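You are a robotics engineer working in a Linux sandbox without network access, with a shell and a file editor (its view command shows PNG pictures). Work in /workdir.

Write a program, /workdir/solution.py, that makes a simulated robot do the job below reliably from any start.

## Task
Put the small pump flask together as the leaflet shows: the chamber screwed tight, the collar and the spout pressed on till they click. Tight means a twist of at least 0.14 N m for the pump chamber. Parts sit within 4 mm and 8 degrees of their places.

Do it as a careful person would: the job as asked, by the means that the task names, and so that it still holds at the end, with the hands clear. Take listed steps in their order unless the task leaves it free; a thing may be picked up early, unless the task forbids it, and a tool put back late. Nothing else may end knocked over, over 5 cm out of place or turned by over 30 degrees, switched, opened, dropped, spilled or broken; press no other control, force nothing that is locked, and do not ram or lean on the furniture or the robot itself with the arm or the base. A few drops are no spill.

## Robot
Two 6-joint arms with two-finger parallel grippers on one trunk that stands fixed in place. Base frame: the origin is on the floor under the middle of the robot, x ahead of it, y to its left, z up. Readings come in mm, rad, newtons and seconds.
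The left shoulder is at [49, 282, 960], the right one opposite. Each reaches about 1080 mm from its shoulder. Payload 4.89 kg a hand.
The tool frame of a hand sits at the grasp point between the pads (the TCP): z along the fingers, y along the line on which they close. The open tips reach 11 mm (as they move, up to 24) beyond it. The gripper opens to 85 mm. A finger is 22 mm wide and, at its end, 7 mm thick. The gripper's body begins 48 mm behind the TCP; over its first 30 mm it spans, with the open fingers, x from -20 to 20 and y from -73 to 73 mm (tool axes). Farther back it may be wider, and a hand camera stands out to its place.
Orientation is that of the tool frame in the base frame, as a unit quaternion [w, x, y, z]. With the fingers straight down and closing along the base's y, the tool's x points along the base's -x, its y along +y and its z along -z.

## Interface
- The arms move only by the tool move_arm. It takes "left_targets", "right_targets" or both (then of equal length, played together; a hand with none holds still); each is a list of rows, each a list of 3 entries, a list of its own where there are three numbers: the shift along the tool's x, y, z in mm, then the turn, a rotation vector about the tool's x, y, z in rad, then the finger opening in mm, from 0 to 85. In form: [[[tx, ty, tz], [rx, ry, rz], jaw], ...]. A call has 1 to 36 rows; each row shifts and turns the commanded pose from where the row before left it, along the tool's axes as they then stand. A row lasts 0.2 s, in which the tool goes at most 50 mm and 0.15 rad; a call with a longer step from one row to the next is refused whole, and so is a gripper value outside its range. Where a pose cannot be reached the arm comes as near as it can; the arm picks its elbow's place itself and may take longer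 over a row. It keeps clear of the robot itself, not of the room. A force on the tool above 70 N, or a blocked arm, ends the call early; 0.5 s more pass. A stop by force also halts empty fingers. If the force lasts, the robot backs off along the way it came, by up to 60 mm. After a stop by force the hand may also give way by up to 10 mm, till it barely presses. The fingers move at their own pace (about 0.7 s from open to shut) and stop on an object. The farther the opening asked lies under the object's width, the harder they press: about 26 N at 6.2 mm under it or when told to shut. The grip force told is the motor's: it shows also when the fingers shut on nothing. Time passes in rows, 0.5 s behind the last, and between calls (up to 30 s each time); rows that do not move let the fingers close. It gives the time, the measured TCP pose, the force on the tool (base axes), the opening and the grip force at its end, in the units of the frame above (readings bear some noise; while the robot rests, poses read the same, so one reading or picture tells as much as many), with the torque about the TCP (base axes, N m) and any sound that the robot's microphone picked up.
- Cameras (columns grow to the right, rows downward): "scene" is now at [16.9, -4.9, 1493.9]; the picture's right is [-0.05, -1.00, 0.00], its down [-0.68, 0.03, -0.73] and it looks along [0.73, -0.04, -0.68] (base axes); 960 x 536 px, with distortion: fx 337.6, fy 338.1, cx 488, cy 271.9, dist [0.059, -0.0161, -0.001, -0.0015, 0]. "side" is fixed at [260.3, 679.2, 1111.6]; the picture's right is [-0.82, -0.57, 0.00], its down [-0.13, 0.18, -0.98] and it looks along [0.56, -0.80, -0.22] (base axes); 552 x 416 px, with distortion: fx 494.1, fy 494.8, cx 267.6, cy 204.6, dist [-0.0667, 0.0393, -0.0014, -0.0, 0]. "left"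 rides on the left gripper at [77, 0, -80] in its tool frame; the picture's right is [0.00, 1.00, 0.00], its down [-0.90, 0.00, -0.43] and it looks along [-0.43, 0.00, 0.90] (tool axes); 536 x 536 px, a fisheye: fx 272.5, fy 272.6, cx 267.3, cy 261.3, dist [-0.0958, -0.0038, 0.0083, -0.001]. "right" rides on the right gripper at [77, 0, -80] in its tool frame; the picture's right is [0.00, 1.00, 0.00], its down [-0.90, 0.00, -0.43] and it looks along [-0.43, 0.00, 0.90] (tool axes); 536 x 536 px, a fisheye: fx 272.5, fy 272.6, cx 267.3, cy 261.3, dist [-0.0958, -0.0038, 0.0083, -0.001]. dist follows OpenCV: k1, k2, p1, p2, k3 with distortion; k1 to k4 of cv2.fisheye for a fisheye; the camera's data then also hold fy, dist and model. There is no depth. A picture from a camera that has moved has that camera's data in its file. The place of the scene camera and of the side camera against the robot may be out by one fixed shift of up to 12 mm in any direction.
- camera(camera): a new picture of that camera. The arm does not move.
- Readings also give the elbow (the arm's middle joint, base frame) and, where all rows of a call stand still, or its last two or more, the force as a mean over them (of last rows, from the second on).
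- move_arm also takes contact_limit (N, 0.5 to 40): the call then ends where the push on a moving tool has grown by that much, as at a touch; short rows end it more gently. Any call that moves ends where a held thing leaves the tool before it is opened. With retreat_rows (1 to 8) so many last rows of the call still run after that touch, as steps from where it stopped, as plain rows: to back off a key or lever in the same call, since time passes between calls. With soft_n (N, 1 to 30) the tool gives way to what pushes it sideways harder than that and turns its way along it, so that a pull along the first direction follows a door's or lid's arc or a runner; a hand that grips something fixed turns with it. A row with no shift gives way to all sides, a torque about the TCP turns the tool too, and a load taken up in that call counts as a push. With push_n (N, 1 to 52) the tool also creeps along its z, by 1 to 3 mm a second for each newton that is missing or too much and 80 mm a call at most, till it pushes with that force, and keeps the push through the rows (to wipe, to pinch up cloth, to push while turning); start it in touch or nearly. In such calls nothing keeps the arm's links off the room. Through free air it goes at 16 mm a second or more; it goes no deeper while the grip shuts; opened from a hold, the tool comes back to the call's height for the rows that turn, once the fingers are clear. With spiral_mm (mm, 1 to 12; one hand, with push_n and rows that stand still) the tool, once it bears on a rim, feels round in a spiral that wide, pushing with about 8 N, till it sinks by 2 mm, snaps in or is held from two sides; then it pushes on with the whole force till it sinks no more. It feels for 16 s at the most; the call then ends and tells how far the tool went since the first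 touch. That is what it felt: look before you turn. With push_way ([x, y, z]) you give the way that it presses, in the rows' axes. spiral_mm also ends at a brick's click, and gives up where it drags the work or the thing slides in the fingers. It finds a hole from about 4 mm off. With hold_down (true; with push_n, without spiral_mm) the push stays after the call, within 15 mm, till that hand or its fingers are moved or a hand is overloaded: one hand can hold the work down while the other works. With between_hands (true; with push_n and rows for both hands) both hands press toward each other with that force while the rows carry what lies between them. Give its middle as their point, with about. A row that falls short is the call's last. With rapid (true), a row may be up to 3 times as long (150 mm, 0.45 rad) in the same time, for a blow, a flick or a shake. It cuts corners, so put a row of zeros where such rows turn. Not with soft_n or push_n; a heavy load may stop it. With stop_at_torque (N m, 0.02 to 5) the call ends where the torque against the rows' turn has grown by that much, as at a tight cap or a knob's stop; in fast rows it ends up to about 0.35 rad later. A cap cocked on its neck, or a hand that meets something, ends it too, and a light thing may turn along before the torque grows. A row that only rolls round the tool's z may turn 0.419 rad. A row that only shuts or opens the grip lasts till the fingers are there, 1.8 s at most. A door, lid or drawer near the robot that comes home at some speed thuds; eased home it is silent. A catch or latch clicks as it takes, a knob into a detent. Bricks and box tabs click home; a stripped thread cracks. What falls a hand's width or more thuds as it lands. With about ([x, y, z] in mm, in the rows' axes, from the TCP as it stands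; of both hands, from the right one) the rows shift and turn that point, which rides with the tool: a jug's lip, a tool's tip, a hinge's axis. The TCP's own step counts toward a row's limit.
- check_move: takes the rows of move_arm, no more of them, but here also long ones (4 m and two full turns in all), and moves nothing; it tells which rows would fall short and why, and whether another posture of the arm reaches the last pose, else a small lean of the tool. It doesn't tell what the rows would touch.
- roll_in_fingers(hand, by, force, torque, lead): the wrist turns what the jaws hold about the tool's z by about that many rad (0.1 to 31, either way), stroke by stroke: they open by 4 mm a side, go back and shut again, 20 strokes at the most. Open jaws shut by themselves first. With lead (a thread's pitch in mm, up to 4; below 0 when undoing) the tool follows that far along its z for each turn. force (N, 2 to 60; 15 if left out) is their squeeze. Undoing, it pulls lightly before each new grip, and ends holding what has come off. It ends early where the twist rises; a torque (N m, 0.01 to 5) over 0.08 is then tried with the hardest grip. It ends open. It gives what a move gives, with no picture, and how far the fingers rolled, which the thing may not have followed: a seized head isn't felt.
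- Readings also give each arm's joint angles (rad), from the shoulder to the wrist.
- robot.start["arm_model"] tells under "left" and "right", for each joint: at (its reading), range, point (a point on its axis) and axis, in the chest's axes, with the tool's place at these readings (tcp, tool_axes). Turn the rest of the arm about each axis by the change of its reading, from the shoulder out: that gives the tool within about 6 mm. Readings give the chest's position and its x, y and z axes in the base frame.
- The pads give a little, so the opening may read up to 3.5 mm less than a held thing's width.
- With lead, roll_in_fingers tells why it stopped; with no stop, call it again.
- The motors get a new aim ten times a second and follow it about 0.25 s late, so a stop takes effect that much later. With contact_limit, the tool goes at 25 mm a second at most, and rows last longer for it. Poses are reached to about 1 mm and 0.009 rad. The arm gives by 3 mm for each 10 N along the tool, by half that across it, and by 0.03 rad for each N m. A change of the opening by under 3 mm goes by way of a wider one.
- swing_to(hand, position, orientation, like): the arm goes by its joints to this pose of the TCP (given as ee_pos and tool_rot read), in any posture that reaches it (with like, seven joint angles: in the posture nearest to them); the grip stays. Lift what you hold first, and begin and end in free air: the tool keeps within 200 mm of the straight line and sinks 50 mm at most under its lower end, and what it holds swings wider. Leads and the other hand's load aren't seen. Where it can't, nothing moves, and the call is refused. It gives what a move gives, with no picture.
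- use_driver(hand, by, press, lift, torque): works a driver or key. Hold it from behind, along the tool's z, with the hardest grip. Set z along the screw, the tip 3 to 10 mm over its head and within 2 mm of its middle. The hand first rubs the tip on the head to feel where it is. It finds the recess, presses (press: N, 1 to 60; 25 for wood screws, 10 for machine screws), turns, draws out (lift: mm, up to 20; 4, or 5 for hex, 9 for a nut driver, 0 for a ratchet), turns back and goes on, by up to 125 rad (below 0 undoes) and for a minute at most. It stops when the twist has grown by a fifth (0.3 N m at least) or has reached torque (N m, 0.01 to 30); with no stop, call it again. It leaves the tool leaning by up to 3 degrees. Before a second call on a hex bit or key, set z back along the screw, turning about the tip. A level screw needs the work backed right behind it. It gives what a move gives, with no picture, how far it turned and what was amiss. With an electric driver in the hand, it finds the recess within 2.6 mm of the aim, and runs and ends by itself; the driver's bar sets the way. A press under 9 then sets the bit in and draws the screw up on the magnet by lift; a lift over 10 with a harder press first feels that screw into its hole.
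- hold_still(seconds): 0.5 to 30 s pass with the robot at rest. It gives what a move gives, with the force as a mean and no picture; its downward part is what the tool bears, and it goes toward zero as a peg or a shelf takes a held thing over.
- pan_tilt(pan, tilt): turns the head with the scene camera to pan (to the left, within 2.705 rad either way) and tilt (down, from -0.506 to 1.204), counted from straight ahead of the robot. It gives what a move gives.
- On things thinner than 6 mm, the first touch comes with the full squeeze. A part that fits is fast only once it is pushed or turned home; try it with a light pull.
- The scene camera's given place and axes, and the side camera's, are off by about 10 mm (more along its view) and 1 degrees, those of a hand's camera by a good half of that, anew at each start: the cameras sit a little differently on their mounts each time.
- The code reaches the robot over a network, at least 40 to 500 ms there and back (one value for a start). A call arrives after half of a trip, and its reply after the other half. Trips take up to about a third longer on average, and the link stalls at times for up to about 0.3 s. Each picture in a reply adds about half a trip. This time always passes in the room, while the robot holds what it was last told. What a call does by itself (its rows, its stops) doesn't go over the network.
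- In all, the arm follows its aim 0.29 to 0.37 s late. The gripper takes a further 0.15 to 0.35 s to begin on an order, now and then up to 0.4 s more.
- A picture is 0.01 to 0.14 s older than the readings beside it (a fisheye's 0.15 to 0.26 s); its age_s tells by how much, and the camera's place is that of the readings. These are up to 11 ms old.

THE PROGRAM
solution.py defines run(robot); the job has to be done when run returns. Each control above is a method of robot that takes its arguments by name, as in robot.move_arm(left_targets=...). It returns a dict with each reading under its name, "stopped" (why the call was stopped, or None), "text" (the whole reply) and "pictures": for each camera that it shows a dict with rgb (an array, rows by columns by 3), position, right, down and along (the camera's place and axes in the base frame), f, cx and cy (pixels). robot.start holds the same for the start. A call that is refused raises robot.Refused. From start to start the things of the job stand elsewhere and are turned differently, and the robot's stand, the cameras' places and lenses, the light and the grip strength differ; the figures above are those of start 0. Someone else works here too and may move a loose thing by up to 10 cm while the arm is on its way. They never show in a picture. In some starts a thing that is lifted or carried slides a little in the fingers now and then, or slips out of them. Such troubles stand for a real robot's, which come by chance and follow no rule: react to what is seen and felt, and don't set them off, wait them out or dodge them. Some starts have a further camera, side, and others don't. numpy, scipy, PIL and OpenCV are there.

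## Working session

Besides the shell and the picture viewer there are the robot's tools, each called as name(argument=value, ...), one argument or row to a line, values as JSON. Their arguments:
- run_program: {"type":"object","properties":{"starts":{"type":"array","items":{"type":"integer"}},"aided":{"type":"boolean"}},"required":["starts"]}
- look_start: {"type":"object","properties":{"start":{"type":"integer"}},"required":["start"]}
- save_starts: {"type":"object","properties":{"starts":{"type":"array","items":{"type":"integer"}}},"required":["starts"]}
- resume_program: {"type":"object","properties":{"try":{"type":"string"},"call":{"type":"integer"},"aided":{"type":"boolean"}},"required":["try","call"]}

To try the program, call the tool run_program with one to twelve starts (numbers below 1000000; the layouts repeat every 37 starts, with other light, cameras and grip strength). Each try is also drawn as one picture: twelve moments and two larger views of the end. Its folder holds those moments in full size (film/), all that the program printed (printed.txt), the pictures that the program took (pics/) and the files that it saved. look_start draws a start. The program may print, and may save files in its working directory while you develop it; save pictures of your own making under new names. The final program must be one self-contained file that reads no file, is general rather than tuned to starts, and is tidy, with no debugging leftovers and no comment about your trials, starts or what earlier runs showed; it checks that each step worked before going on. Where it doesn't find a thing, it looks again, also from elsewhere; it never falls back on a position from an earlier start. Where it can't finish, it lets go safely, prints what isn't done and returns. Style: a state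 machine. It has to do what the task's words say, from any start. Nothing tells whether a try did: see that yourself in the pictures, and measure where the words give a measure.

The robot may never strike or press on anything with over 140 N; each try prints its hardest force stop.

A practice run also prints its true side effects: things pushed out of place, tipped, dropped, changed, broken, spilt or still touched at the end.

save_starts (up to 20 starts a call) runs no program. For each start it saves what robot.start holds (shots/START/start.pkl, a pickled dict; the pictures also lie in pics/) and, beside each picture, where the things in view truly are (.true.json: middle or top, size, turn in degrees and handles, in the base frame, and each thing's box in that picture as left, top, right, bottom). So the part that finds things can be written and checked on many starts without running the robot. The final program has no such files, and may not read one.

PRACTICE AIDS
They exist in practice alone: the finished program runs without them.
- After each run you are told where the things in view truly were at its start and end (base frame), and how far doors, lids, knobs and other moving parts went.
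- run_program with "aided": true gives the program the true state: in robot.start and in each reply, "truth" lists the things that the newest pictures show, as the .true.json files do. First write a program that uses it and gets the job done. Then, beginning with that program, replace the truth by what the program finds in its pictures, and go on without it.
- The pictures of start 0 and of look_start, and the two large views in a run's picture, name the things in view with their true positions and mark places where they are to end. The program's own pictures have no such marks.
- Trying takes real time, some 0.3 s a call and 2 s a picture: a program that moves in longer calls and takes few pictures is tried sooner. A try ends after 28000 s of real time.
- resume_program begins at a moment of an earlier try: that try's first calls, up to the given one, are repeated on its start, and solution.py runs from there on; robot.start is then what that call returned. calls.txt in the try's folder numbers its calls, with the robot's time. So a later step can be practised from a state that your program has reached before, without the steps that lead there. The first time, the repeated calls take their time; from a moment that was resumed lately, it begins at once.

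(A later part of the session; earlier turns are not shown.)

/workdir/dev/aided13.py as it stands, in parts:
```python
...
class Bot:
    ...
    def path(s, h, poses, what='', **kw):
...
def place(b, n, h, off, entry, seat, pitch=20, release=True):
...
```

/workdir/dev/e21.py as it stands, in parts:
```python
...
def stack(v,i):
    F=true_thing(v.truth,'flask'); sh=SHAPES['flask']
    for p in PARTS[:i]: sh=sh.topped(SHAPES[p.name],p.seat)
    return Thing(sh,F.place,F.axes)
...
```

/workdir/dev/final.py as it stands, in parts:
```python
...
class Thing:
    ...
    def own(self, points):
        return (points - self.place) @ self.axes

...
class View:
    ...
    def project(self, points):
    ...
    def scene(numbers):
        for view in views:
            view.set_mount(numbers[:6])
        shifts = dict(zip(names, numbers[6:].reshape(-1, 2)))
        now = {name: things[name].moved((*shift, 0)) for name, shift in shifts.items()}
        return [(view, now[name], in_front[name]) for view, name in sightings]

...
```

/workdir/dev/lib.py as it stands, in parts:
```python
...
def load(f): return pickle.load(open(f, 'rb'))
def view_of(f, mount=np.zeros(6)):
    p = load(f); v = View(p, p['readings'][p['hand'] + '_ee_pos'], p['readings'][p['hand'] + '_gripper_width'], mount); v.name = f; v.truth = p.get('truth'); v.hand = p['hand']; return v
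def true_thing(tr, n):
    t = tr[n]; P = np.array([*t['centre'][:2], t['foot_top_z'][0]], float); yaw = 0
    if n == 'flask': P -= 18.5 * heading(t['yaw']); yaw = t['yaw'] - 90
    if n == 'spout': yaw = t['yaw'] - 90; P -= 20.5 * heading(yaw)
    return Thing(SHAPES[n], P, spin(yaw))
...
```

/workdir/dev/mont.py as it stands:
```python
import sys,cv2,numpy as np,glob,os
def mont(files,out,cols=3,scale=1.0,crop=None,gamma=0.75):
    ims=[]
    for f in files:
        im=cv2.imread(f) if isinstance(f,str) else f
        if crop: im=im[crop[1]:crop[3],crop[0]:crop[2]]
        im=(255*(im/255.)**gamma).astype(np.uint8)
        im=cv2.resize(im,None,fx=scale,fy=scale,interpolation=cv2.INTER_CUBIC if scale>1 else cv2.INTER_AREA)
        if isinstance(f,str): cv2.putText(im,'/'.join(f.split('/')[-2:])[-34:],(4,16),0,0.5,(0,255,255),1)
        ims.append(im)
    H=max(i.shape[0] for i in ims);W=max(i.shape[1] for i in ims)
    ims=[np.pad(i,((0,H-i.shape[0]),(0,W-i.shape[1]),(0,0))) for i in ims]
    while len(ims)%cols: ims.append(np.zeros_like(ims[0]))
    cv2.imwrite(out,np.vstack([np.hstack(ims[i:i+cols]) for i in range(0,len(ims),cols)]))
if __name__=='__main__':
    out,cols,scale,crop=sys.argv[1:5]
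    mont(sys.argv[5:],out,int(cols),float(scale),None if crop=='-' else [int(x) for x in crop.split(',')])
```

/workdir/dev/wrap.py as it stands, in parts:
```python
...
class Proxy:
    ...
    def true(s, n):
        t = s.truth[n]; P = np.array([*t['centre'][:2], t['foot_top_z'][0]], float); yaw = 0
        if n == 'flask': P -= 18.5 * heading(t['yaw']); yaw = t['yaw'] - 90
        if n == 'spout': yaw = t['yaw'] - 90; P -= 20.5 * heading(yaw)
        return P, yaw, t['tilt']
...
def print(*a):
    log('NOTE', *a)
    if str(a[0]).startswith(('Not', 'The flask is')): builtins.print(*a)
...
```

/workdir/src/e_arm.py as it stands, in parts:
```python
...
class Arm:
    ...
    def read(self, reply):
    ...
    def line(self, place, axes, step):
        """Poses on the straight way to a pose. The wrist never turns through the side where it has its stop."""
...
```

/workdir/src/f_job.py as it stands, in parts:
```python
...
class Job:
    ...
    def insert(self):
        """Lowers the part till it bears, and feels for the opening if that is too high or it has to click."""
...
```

```bash
cd /workdir && cat dev/lib.py dev/ik.py dev/show.py; ls shots | tr '\n' ' '; python - <<'P'
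import json,glob,numpy as np
T={}
for s in range(0,20):
    for f in glob.glob(f'shots/{s}/pics/*scene.true.json'):
        d=json.load(open(f))
        d=d if isinstance(d,list) else d.get('things',d)
        for x in d:
            T.setdefault(x['name'],[]).append(x['centre'] if 'centre' in x else x.get('middle'))
for k,v in T.items():
    v=np.array(v); print(k,len(v),v.min(0),v.max(0))
P
```

```text
import glob, pickle, sys, os, time
for f in ('a_head', 'b_shapes', 'c_see', 'd_find'):
    if os.path.exists(f'/workdir/src/{f}.py'): exec(compile(open(f'/workdir/src/{f}.py').read(), f, 'exec'))
np.set_printoptions(precision=2, suppress=True, linewidth=200)
from mont import mont
def load(f): return pickle.load(open(f, 'rb'))
def view_of(f, mount=np.zeros(6)):
    p = load(f); v = View(p, p['readings'][p['hand'] + '_ee_pos'], p['readings'][p['hand'] + '_gripper_width'], mount); v.name = f; v.truth = p.get('truth'); v.hand = p['hand']; return v
def true_thing(tr, n):
    t = tr[n]; P = np.array([*t['centre'][:2], t['foot_top_z'][0]], float); yaw = 0
    if n == 'flask': P -= 18.5 * heading(t['yaw']); yaw = t['yaw'] - 90
    if n == 'spout': yaw = t['yaw'] - 90; P -= 20.5 * heading(yaw)
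    return Thing(SHAPES[n], P, spin(yaw))
def draw(v, things, zoom=2.5, size=150, at=None, others=()):
    c = v.project(things[0].place + things[0].axes[:, 2] * things[0].shape.tubes[-1][3] * 0.8) if at is None else at
    x0, y0 = c - size / 2
    M = np.array([[zoom, 0, -zoom * x0], [0, zoom, -zoom * y0]])
    im = cv2.warpAffine(np.ascontiguousarray(v.lens['rgb'][:, :, ::-1]), M, (int(size * zoom),) * 2, flags=cv2.INTER_CUBIC)
    im = (255 * (im / 255.) ** 0.7).astype(np.uint8)
    for t in things:
        P, N = v.edges_of(t, [o for o in [*things, *others] if o is not t], 4)
        for p in v.project(P): cv2.circle(im, tuple(np.rint((p - (x0, y0)) * zoom * 16).astype(int).tolist()), 14, (0, 255, 0), -1, cv2.LINE_AA, 4)
    cv2.putText(im, v.name[-28:-4], (3, 12), 0, 0.4, (0, 255, 255)); return im
import sys; sys.path.insert(0,'/workdir/dev')
exec(open('/workdir/dev/lib.py').read())
st = load(sorted(glob.glob('/workdir/shots/*/start.pkl'))[0])
M = st['arm_model']
if __name__=='__main__':
    print(M['left']); print(st['chest position'])
def fk(side,q):
    m=M[side]; P=np.array(m['tcp'],float); A=np.array(m['tool_axes']).T
    for i in reversed(range(7)):
        if i==2: continue
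        R=Rotation.from_rotvec(np.array(m['axis'][i])*(q[i]-m['at'][i])).as_matrix(); o=np.array(m['point'][i]); P=o+R@(P-o); A=R@A
    return P+(0,0,959.7),A
def ik(side,P,A):
    m=M[side]; idx=[0,1,3,4,5,6]; lo=np.array(m['range'])[idx,0]; hi=np.array(m['range'])[idx,1]
    def f(x):
        q=np.zeros(7); q[idx]=x; p,a=fk(side,q); return np.r_[p-P,300*Rotation.from_matrix(a@A.T).as_rotvec()]
    r=least_squares(f,np.array(m['at'])[idx],bounds=(lo,hi)); return np.linalg.norm(r.fun),r.x
if __name__=='__main__':
  for z in (770,940,1030,1093):
    for pitch in (0,20,30,40):
        row=[]
        for y in (-60,0,60,150):
            lo,hi=700,1150
            for _ in range(7):
                x=(lo+hi)/2; P=np.array([x,y,z]); e,q=ik('left',P,tool_axes(bearing(P-(60,420,0)),pitch))
                if e<0.5 and q[2]>0.15: lo=x
                else: hi=x
            row.append(int(lo))
        print(z,pitch,row)
import sys; sys.path.insert(0,'/workdir/dev')
exec(open('/workdir/dev/lib.py').read())
# show.py out size files...   (crop round the truth of the part in the name)
ims=[]
size=int(sys.argv[2])
for f in sys.argv[3:]:
    p=load(f); v=view_of(f,p['mount']); n=os.path.basename(f).split('_')[1]
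    if size>=500:
        im=(255*(v.lens['rgb'][:,:,::-1]/255.)**0.7).astype(np.uint8).copy(); cv2.putText(im, f[-28:-4], (3, 12), 0, 0.4, (0, 255, 255))
    else:
        t=true_thing(v.truth,n); im=draw(v,[],zoom=400/size,size=size,at=v.project(np.array(v.truth[n]['centre'],float)))
    ims.append(im)
k=3 if size<500 else 2
while len(ims)%k: ims.append(ims[0]*0)
cv2.imwrite('/workdir/v/'+sys.argv[1]+'.png',np.vstack([np.hstack(ims[i:i+k]) for i in range(0,len(ims),k)]))
0 1 10 11 12 13 14 15 16 17 18 19 2 3 37 38 39 4 40 41 42 43 44 5 6 7 8 9 small pump flask 20 [813. -14. 817.] [899.   3. 817.]
neck gasket 20 [689.   8. 747.] [776. 143. 747.]
short siphon 20 [832. 220. 827.] [895. 278. 827.]
air valve 20 [682. 185. 756.] [789. 255. 756.]
pump spring 20 [ 679. -229.  757.] [818. -53. 757.]
pump bellows 20 [ 788. -182.  760.] [ 866. -128.  760.]
red plunger 20 [ 700. -247.  752.] [ 772. -198.  752.]
pump chamber 20 [818. 120. 764.] [904. 166. 764.]
top collar 20 [ 841. -236.  751.] [ 953. -133.  751.]
flask spout 20 [687. -65. 751.] [782.  41. 751.]
wooden valve holder 19 [682. 185. 748.] [789. 255. 748.]
wooden siphon holder 7 [832. 227. 770.] [886. 278. 770.]
new seal 5 [780. 440. 744.] [780. 440. 744.]
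black thumb nut 3 [745. 530. 747.] [745. 530. 747.]
brass ring nut 2 [920. 380. 746.] [920. 380. 746.]
flask leaflet 1 [1026.  114.  883.] [1026.  114.  883.]
```

```bash
cd /workdir && export OMP_NUM_THREADS=1; cat > dev/e31.py <<'P'
import sys; sys.path.insert(0,'/workdir/dev')
exec(open('/workdir/dev/lib.py').read())
import json
def truth(s):
    T={}
    for f in glob.glob(f'/workdir/shots/{s}/pics/*.true.json'):
        d=json.load(open(f)); d=d if isinstance(d,list) else d.get('things',d)
        for x in d: T[x['name'].split()[-1] if 'holder' not in x['name'] else x['name']]=x
    return T
if __name__=='__main__':
  for s in range(20):
    T=truth(s); f=true_thing(T,'flask'); sp=true_thing(T,'spout')
    print(s,f.place[:2],'%.0f'%(f.yaw%360),'spout',sp.place[:2],'%.0f'%(sp.yaw%360),'flask in spout axes',sp.own(f.place)[:2])
P
python dev/e31.py; grep -h "reach" runs/017_start12/log.txt | head -3 | cut -c1-400; grep -h -A3 "== check" runs/017_start*/log.txt | grep seek | awk '{a[$2]=a[$2]" "$3} END{for(k in a)print k,a[k]}'; grep -h -A4 "== check" runs/017_start*/log.txt | grep seek | grep -v flask| awk '{a[$2]=a[$2]" "$3} END{for(k in a)print k,a[k]}'
```

```text
0 [847.53  14.16] 169 spout [720.26 -67.05] 102 flask in spout axes [  52.98 -141.37]
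1 [875.89  13.27] 171 spout [712.94  -8.93] 119 flask in spout axes [ -59.58 -153.29]
2 [815.47   9.16] 191 spout [714.35   3.86] 111 flask in spout axes [-31.29 -96.31]
3 [817.25   6.36] 173 spout [707.31 -13.27] 117 flask in spout axes [ -32.43 -106.87]
4 [868.35  16.49] 182 spout [697.85 -45.3 ] 98 flask in spout axes [  37.46 -177.44]
5 [813.65   4.49] 178 spout [694.14  13.61] 96 flask in spout axes [ -21.57 -117.89]
6 [866.39  21.43] 185 spout [729.9  -59.93] 129 flask in spout axes [ -22.66 -157.27]
7 [902.53  12.16] 169 spout [786.26 -32.05] 102 flask in spout axes [  19.07 -122.92]
8 [856.79  16.22] 190 spout [691.15 -85.3 ] 82 flask in spout axes [ 123.58 -149.9 ]
9 [883.29  12.45] 176 spout [726.31 -46.27] 117 flask in spout axes [ -18.95 -166.53]
10 [842.03  10.47] 183 spout [725.31 -34.27] 117 flask in spout axes [ -13.13 -124.31]
11 [820.11   9.27] 189 spout [696.26  18.95] 102 flask in spout axes [ -35.21 -119.13]
12 [870.16  17.03] 167 spout [712.69 -76.27] 63 flask in spout axes [154.61 -97.95]
13 [862.39  17.43] 185 spout [747.64 -14.5 ] 89 flask in spout axes [  33.92 -114.17]
14 [844.16   8.03] 167 spout [729.18  21.3 ] 130 flask in spout axes [-84.08 -79.55]
15 [818.68  10.5 ] 181 spout [694.35  21.86] 111 flask in spout axes [ -55.17 -112.  ]
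16 [835.75  11.36] 187 spout [741.26 -58.05] 102 flask in spout axes [  48.25 -106.85]
17 [837.53   9.16] 169 spout [696.57  -9.45] 86 flask in spout axes [  28.4  -139.32]
18 [884.75  19.36] 187 spout [710.28 -25.49] 88 flask in spout axes [  50.91 -172.79]
19 [870.07  13.4 ] 186 spout [700.15 -25.3 ] 82 flask in spout axes [  61.97 -162.88]
  #80 [218] l 11r  [902.9, 11.9, 1093.5] y-25 p20 F [-1.1  0.   0.1] Tz 0.0 w 16.0  {'left hand out of reach, approached as far as the arm can': 'row 8 (row 8: joint 3 at its end (1 is at the shoulder); short by 5.0 mm and 0.0 rad)'}
  #82 [220] l 4r  [902.5, 8.3, 1092.7] y-26 p20 F [-0.1  0.6 -0.3] Tz 0.0 w 16.0  {'left hand out of reach, approached as far as the arm can': 'row 1 (row 1: joint 3 at its end (1 is at the shoulder); short by 12.0 mm and 0.017 rad)'}
  #84 [226] l 15r contact [901.2, 3.6, 1091.5] y-26 p20 F [0.  0.2 0.5] Tz -0.02 w 16.0  {'left hand out of reach, approached as far as the arm can': 'row 13 (row 13: joint 3 at its end (1 is at the shoulder); short by 4.0 mm and 0.0 rad)'}
flask  0.52 0.50 0.45 0.51 0.40 0.41 0.44 0.43 0.43 0.37 0.51 0.57 0.49 0.46 0.41 0.46 0.41 0.42 0.39 0.50 0.48 0.51 0.52 0.56 0.50 0.52 0.39 0.35 0.34 0.35 0.33 0.51 0.51 0.50 0.52 0.50 0.53 0.40 0.42 0.39 0.34 0.32 0.39 0.37 0.56 0.54 0.47 0.48 0.43 0.44 0.46 0.42 0.44 0.44 0.57 0.54 0.38 0.42 0.49 0.30 0.32 0.38 0.53 0.52 0.45 0.42 0.40 0.38 0.38 0.36 0.39 0.38 0.56 0.59 0.50 0.46 0.43 0.49 0.47 0.42 0.41
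bellows  0.51 0.58 0.57 0.57 0.49 0.60 0.55 0.50
gasket  0.75 0.70 0.73 0.73 0.70 0.75 0.70 0.71 0.71 0.72 0.75 0.74
spout  0.35 0.28 0.39 0.23 0.42
plunger  0.69 0.72 0.62 0.75 0.76 0.76 0.71 0.67
chamber  0.46 0.48 0.49 0.47 0.40 0.43 0.50 0.48 0.50 0.46 0.37 0.43 0.48 0.49
spring  0.36 0.42 0.38 0.28 0.42 0.39 0.35 0.40
valve  0.82 0.80 0.83 0.83 0.76 0.74 0.84 0.89
siphon  0.47 0.51 0.52 0.44 0.47 0.43 0.50 0.51 0.50 0.45 0.52
collar  0.38 0.38 0.33 0.39 0.38 0.33 0.35
bellows  0.51 0.58 0.57 0.57 0.49 0.60 0.55 0.50
gasket  0.75 0.70 0.73 0.73 0.70 0.75 0.70 0.71 0.71 0.72 0.75 0.74
spout  0.35 0.28 0.39 0.23 0.42
plunger  0.69 0.72 0.62 0.75 0.76 0.76 0.71 0.67
chamber  0.46 0.48 0.49 0.47 0.40 0.43 0.50 0.48 0.50 0.46 0.37 0.43 0.48 0.49
spring  0.36 0.42 0.38 0.28 0.42 0.39 0.35 0.40
valve  0.82 0.80 0.83 0.83 0.76 0.74 0.84 0.89
siphon  0.47 0.51 0.52 0.44 0.47 0.43 0.50 0.51 0.50 0.45 0.52
collar  0.38 0.38 0.33 0.39 0.38 0.33 0.35
```

```bash
cd /workdir && awk '/== approach collar/{p=1} p' runs/017_start9/log.txt | cut -c1-190; awk '/== approach spout/{p=1} p' runs/017_start13/log.txt | cut -c1-190 | head -24
```

```text
== approach collar @300
  #302 [769] r 9r  [910.9, -194.7, 1023.6] y15 p20 F [ 0.4 -0.5  0.1] Tz 0.03 w 72.5  
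  #303 pic 051_collar_approach
     seek collar 0.64 [ 917.  -193.1  740. ] y0
     seek flask 0.46 [886.7  16.1 740. ] y171
  #305 [773] r 3r  [912.0, -194.4, 1023.4] y15 p20 F [ 0.1 -0.1  0.1] Tz 0.02 w 72.5  
  #306 [781] r 36r contact [911.2, -194.2, 848.8] y15 p20 F [-0.1 -0.7  0.2] Tz -0.01 w 72.5  
  #307 [784] r 7r contact [910.1, -194.3, 824.0] y15 p20 F [0.2 0.1 0. ] Tz 0.0 w 72.5  
  #308 pic 052_collar_approach
     seek collar 0.47 [ 917.6 -192.7  740. ] y0
   -> flask err [-0.5  1.9  0. ] y1 collar err [-0.4  0.3 -0. ] cpu 2
== grasp collar @308
  #309 [788] r 8r contact [912.8, -194.3, 796.4] y15 p20 F [ 0.1 -0.1 -0.2] Tz -0.04 w 72.5  
  #310 [792] r 13r contact [912.7, -193.3, 765.6] y14 p20 F [-0.2  0.1 -0.2] Tz 0.0 w 72.5  
  #311 [794] r 3r  [912.8, -193.3, 765.7] y14 p20 F [ 0.1 -0.1 -0. ] Tz -0.02 w 57.9  
  #312 pic 053_collar_grasp
  #313 [798] r 5r  [912.1, -194.3, 780.2] y14 p20 F [ 0.  -0.3 -0.1] Tz 0.02 w 57.9  
  #314 [800] r 5r  [911.9, -193.1, 826.2] y14 p20 F [-0.7 -0.2 -0.7] Tz 0.0 w 57.9  
   -> flask err [-0.5  1.9  0. ] y1 collar err [0.7 0.6 0.5] cpu 0
== carry collar @314
  #315 [803] r 10r  [913.3, -195.3, 1024.0] y14 p20 F [-0.4 -0.1 -0.5] Tz 0.01 w 57.9  
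  #316 [806] r 10r  [879.8, 16.8, 1024.8] y28 p20 F [0.  0.6 0.2] Tz 0.01 w 57.9  
  #317 pic 054_collar_carry
     seek flask 0.43 [887.1  15.1 740. ] y171
   -> flask err [-0.1  0.9  0. ] y1 collar err [0.9 0.6 0.3] cpu 2
== aim collar @317
  #318 [811] r 3r  [882.2, 11.6, 1024.0] y28 p20 F [-0.1 -0.1 -0.1] Tz -0.01 w 57.9  
  #319 [814] r 8r contact [882.4, 10.8, 998.1] y28 p20 F [ 0.2  0.1 -0.2] Tz 0.0 w 57.9  
  #320 [816] r 3r contact [882.2, 12.4, 997.4] y28 p20 F [-0.4 -0.2 -0.2] Tz 0.02 w 57.9  
  #321 pic 055_collar_aim
     seek flask 0.42 [887.2  14.9 740. ] y171
  #322 [819] r 5r contact [882.5, 12.3, 994.5] y28 p20 F [-0.3  0.2 -0.1] Tz 0.05 w 57.9  
   -> flask err [0.  0.7 0. ] y1 collar err [0.3 0.1 1. ] cpu 1
== insert collar @322
  #323 [827] r 36r contact [882.7, 12.3, 957.7] y28 p20 F [ 0.1 -0.2 -1.9] Tz 0.05 w 57.9 the force on the tool changed by as much {'heard': 'snap'}
== release collar @323
  #324 [830] r 3r  [883.0, 12.4, 958.6] y28 p20 F [-0.1 -0.1 -0.7] Tz -0.01 w 67.0  
  #325 [832] r 9r  [882.0, 12.0, 1007.9] y28 p20 F [-0.3 -0.2  0.1] Tz -0.02 w 67.0  
== check collar @325
  #326 pic 056_collar_check
     seek flask 0.42 [887.3  14.9 740. ] y171
     seek collar 0.35 [887.4  14.8 932. ] y171
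   -> flask err [0.1 0.7 0. ] y1 TRUE [ -0.2  -0.2 192. ] 0 flask yaw -100.0 cpu 0
== approach spout @326
  #327 [835] r 1r  [882.0, 12.2, 1024.0] y28 p20 F [-0.8 -0.9 -1.3] Tz 0.01 w 67.0  
  #328 [840] r 17r  [598.5, -330.5, 1059.8] y-0 p10 F [-0.5 -0.6  0.2] Tz -0.01 w 67.0  
  #330 [845] l 15r  [721.3, -35.1, 1023.7] y-63 p20 F [ 0.3 -0.6  0.1] Tz 0.01 w 34.7  
  #331 pic 057_spout_approach
     seek spout 0.51 [725.5 -45.7 740. ] y117
     seek flask 0.45 [887.7  15.4 740. ] y171
  #333 [849] l 3r  [720.8, -36.6, 1024.3] y-63 p20 F [-0.1  0.   0.1] Tz 0.04 w 34.7  
  #334 [858] l 36r contact [719.7, -36.5, 848.4] y-63 p20 F [-0.9  0.   0.3] Tz -0.02 w 34.7  
  #335 [860] l 6r contact [719.8, -36.4, 827.9] y-63 p20 F [ 0.  -0.1  0.1] Tz -0.03 w 34.7  
  #336 pic 058_spout_approach
     seek spout 0.55 [726.6 -46.5 740. ] y117
   -> flask err [0.5 1.2 0. ] y1 spout err [ 0.3 -0.2 -0. ] y0 cpu 4
== grasp spout @336
  #337 [866] l 8r contact [720.2, -37.2, 801.3] y-63 p20 F [-0.2  0.1  0.1] Tz 0.0 w 34.7  
  #338 [870] l 12r contact [722.3, -36.5, 771.6] y-63 p20 F [ 0.4  0.  -0.1] Tz 0.02 w 34.7  
  #339 [872] l 3r  [722.3, -36.6, 771.8] y-63 p20 F [-0.1 -0.3  0.1] Tz -0.01 w 20.9  
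  #340 pic 059_spout_grasp
  #341 [875] l 5r  [721.5, -36.4, 786.4] y-63 p20 F [ 0.3  0.1 -0.9] Tz 0.01 w 20.9  
  #342 [877] l 5r  [722.4, -36.5, 831.3] y-63 p20 F [0.1 0.6 0.3] Tz 0.01 w 20.9  
   -> flask err [0.5 1.2 0. ] y1 spout err [ 0.1 -0.5 -0.5] y-0 cpu 0
== carry spout @342
  #343 [880] l 10r  [721.3, -34.6, 1031.4] y-63 p20 F [ 0.4 -0.2 -0.5] Tz -0.04 w 20.9  
  #344 [883] l 9r  [828.6, -11.8, 1030.7] y-9 p20 F [0.5 0.5 0.2] Tz 0.02 w 20.9  
  #345 pic 060_spout_carry
     seek flask 0.46 [887.3  15.  740. ] y171
   -> flask err [0.1 0.7 0. ] y1 spout err [ 0.8 -0.2 -0. ] y-0 cpu 2
== aim spout @345
  #346 [888] l 4r  [816.8, 27.0, 1029.9] y-9 p20 F [-0.4  0.1 -0.3] Tz -0.03 w 20.9  
  #347 [893] l 23r contact [819.5, 23.4, 932.2] y-9 p20 F [ 0.  -0.1  0. ] Tz 0.01 w 20.9  
  #348 [896] l 9r contact [834.3, 23.1, 929.0] y-9 p20 F [-0.1  0.1 -0.1] Tz -0.02 w 20.9  
  #349 pic 061_spout_aim
     seek flask 0.45 [887.9  14.7 740. ] y171
  #350 [900] l 5r contact [833.4, 23.1, 927.0] y-10 p19 F [-0.1  0.3 -0.2] Tz -0.01 w 20.9  
   -> flask err [0.7 0.5 0. ] y1 spout err [ 1.3 -0.4  0.6] y-1 cpu 0
== insert spout @350
  #351 [904] l 21r contact [834.0, 23.4, 911.7] y-10 p20 F [ 2.6  0.  -0.7] Tz 0.02 w 20.9 the force on the tool changed by as much {'heard': 'snap'}
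== release spout @351
  #352 [906] l 3r  [832.7, 23.5, 912.8] y-10 p19 F [ 0.7  0.1 -0.4] Tz -0.01 w 29.9  
  #353 [909] l 9r  [832.5, 24.6, 963.4] y-10 p19 F [-0.2  0.2  0.3] Tz -0.01 w 29.9  
== check spout @353
  #354 pic 062_spout_check
     seek flask 0.41 [887.4  15.2 740. ] y171
     seek spout 0.42 [844.5  21.5 880. ] y170
   -> flask err [0.2 1.  0. ] y1 TRUE [-43.    7.6 140. ] 0 flask yaw -100.0 cpu 2
== finish  @354
  #355 [913] l 4r  [831.9, 24.3, 1023.2] y-10 p19 F [ 0.8  0.2 -0.5] Tz 0.02 w 29.9  
  #356 [917] l 15r  [599.3, 328.6, 1060.3] y0 p10 F [-0.5  0.5 -0. ] Tz -0.03 w 29.9  
NOTE The flask is together.
== approach spout @497
  #498 [1134] r 1r  [862.5, 14.0, 1024.0] y29 p19 F [ 0.4 -0.4  0.1] Tz 0.02 w 67.1  
  #499 [1138] r 17r  [598.9, -328.1, 1060.8] y-0 p10 F [-0.5 -0.7  0.2] Tz 0.02 w 67.1  
  #501 [1142] l 15r  [748.4, -4.2, 1022.7] y-91 p20 F [ 0.7 -0.5  0. ] Tz -0.01 w 35.2  
  #502 pic 080_spout_approach
     seek spout 0.34 [748.5 -12.8 740. ] y90
     seek flask 0.40 [868.4  18.5 740. ] y162
  #504 [1152] l 3r  [748.7, -1.6, 1023.8] y-90 p20 F [-0.2 -0.  -0.2] Tz -0.01 w 35.2  
  #505 [1160] l 36r contact [748.4, -0.6, 848.7] y-90 p20 F [-0.5 -1.3  0.6] Tz 0.02 w 35.2  
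  #506 [1163] l 6r contact [748.9, -0.6, 830.0] y-90 p20 F [-0.2 -0.1 -0.4] Tz 0.01 w 35.2  
  #507 pic 081_spout_approach
     seek spout 0.34 [748.1 -13.6 740. ] y89
   -> flask err [ 0.7 -0.1  0. ] y-0 spout err [ 0.5  0.9 -0. ] y0 cpu 11
== grasp spout @507
  #508 [1168] l 8r contact [749.2, -1.9, 814.3] y-90 p20 F [-0.4 -0.5  1. ] Tz 0.01 w 35.2 the force on the tool changed by as much 
   -> flask err [ 0.7 -0.1  0. ] y-0 spout err [ 0.5  0.9 -0. ] y0 cpu 0
NOTE spout: the hand met something on its way
== recover spout @508
  #509 [1169] l 3r  [749.2, -1.9, 814.5] y-90 p20 F [0.1 0.  0. ] Tz 0.01 w 35.2  
  #510 [1173] l 15r contact [748.2, -1.5, 858.8] y-90 p20 F [0.  0.3 0. ] Tz 0.0 w 35.2  
== survey spout @510
  #511 [1176] l 9r  [747.6, -0.9, 1023.6] y-90 p20 F [ 0.5 -0.1  0. ] Tz -0.01 w 35.2  
  #512 [1180] l 15r  [602.4, 331.2, 1059.9] y-0 p10 F [-0.3  0.4  0.1] Tz -0.01 w 35.2  
  #513 [1182] r 8r  [738.7, -233.6, 1048.6] y0 p0 F [0.2 0.3 0. ] Tz 0.0 w 85.1  
```

```bash
cd /workdir && export OMP_NUM_THREADS=1; cat > dev/e32.py <<'P'
import sys; sys.path.insert(0,'/workdir/dev')
exec(open('/workdir/dev/lib.py').read())
ims=[]
for run in ('017_start9','017_start13'):
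    fs=sorted(glob.glob(f'/workdir/runs/{run}/00[1-8]*.pkl')); last=load(sorted(glob.glob(f'/workdir/runs/{run}/009*.pkl'))[0])
    for f in (fs[0],fs[4]):
        v=view_of(f)
        x,y=np.meshgrid(np.arange(1150,500,-2.),np.arange(650,-550,-2.),indexing='ij')
        P=np.stack([x,y,x*0+740],-1); px=v.project(P).astype(np.float32)
        im=cv2.remap(np.ascontiguousarray(v.lens['rgb'][:,:,::-1]),px[...,0],px[...,1],cv2.INTER_LINEAR)
        im=(255*(im/255.)**0.7).astype(np.uint8)
        for X in range(500,1151,100): cv2.putText(im,str(X),(0,int((1150-X)/2)+4),0,0.4,(0,255,255)); cv2.line(im,(30,int((1150-X)/2)),(600,int((1150-X)/2)),(0,90,90),1)
        for Y in range(-500,651,100): cv2.putText(im,str(Y),(int((650-Y)/2)-12,12),0,0.35,(0,255,255)); cv2.line(im,(int((650-Y)/2),14),(int((650-Y)/2),325),(0,90,90),1)
        ims.append(im)
cv2.imwrite('/workdir/v/table.png',np.vstack([np.hstack(ims[:2]),np.hstack(ims[2:])]))
P
python dev/e32.py
```

```text
(no output)
```

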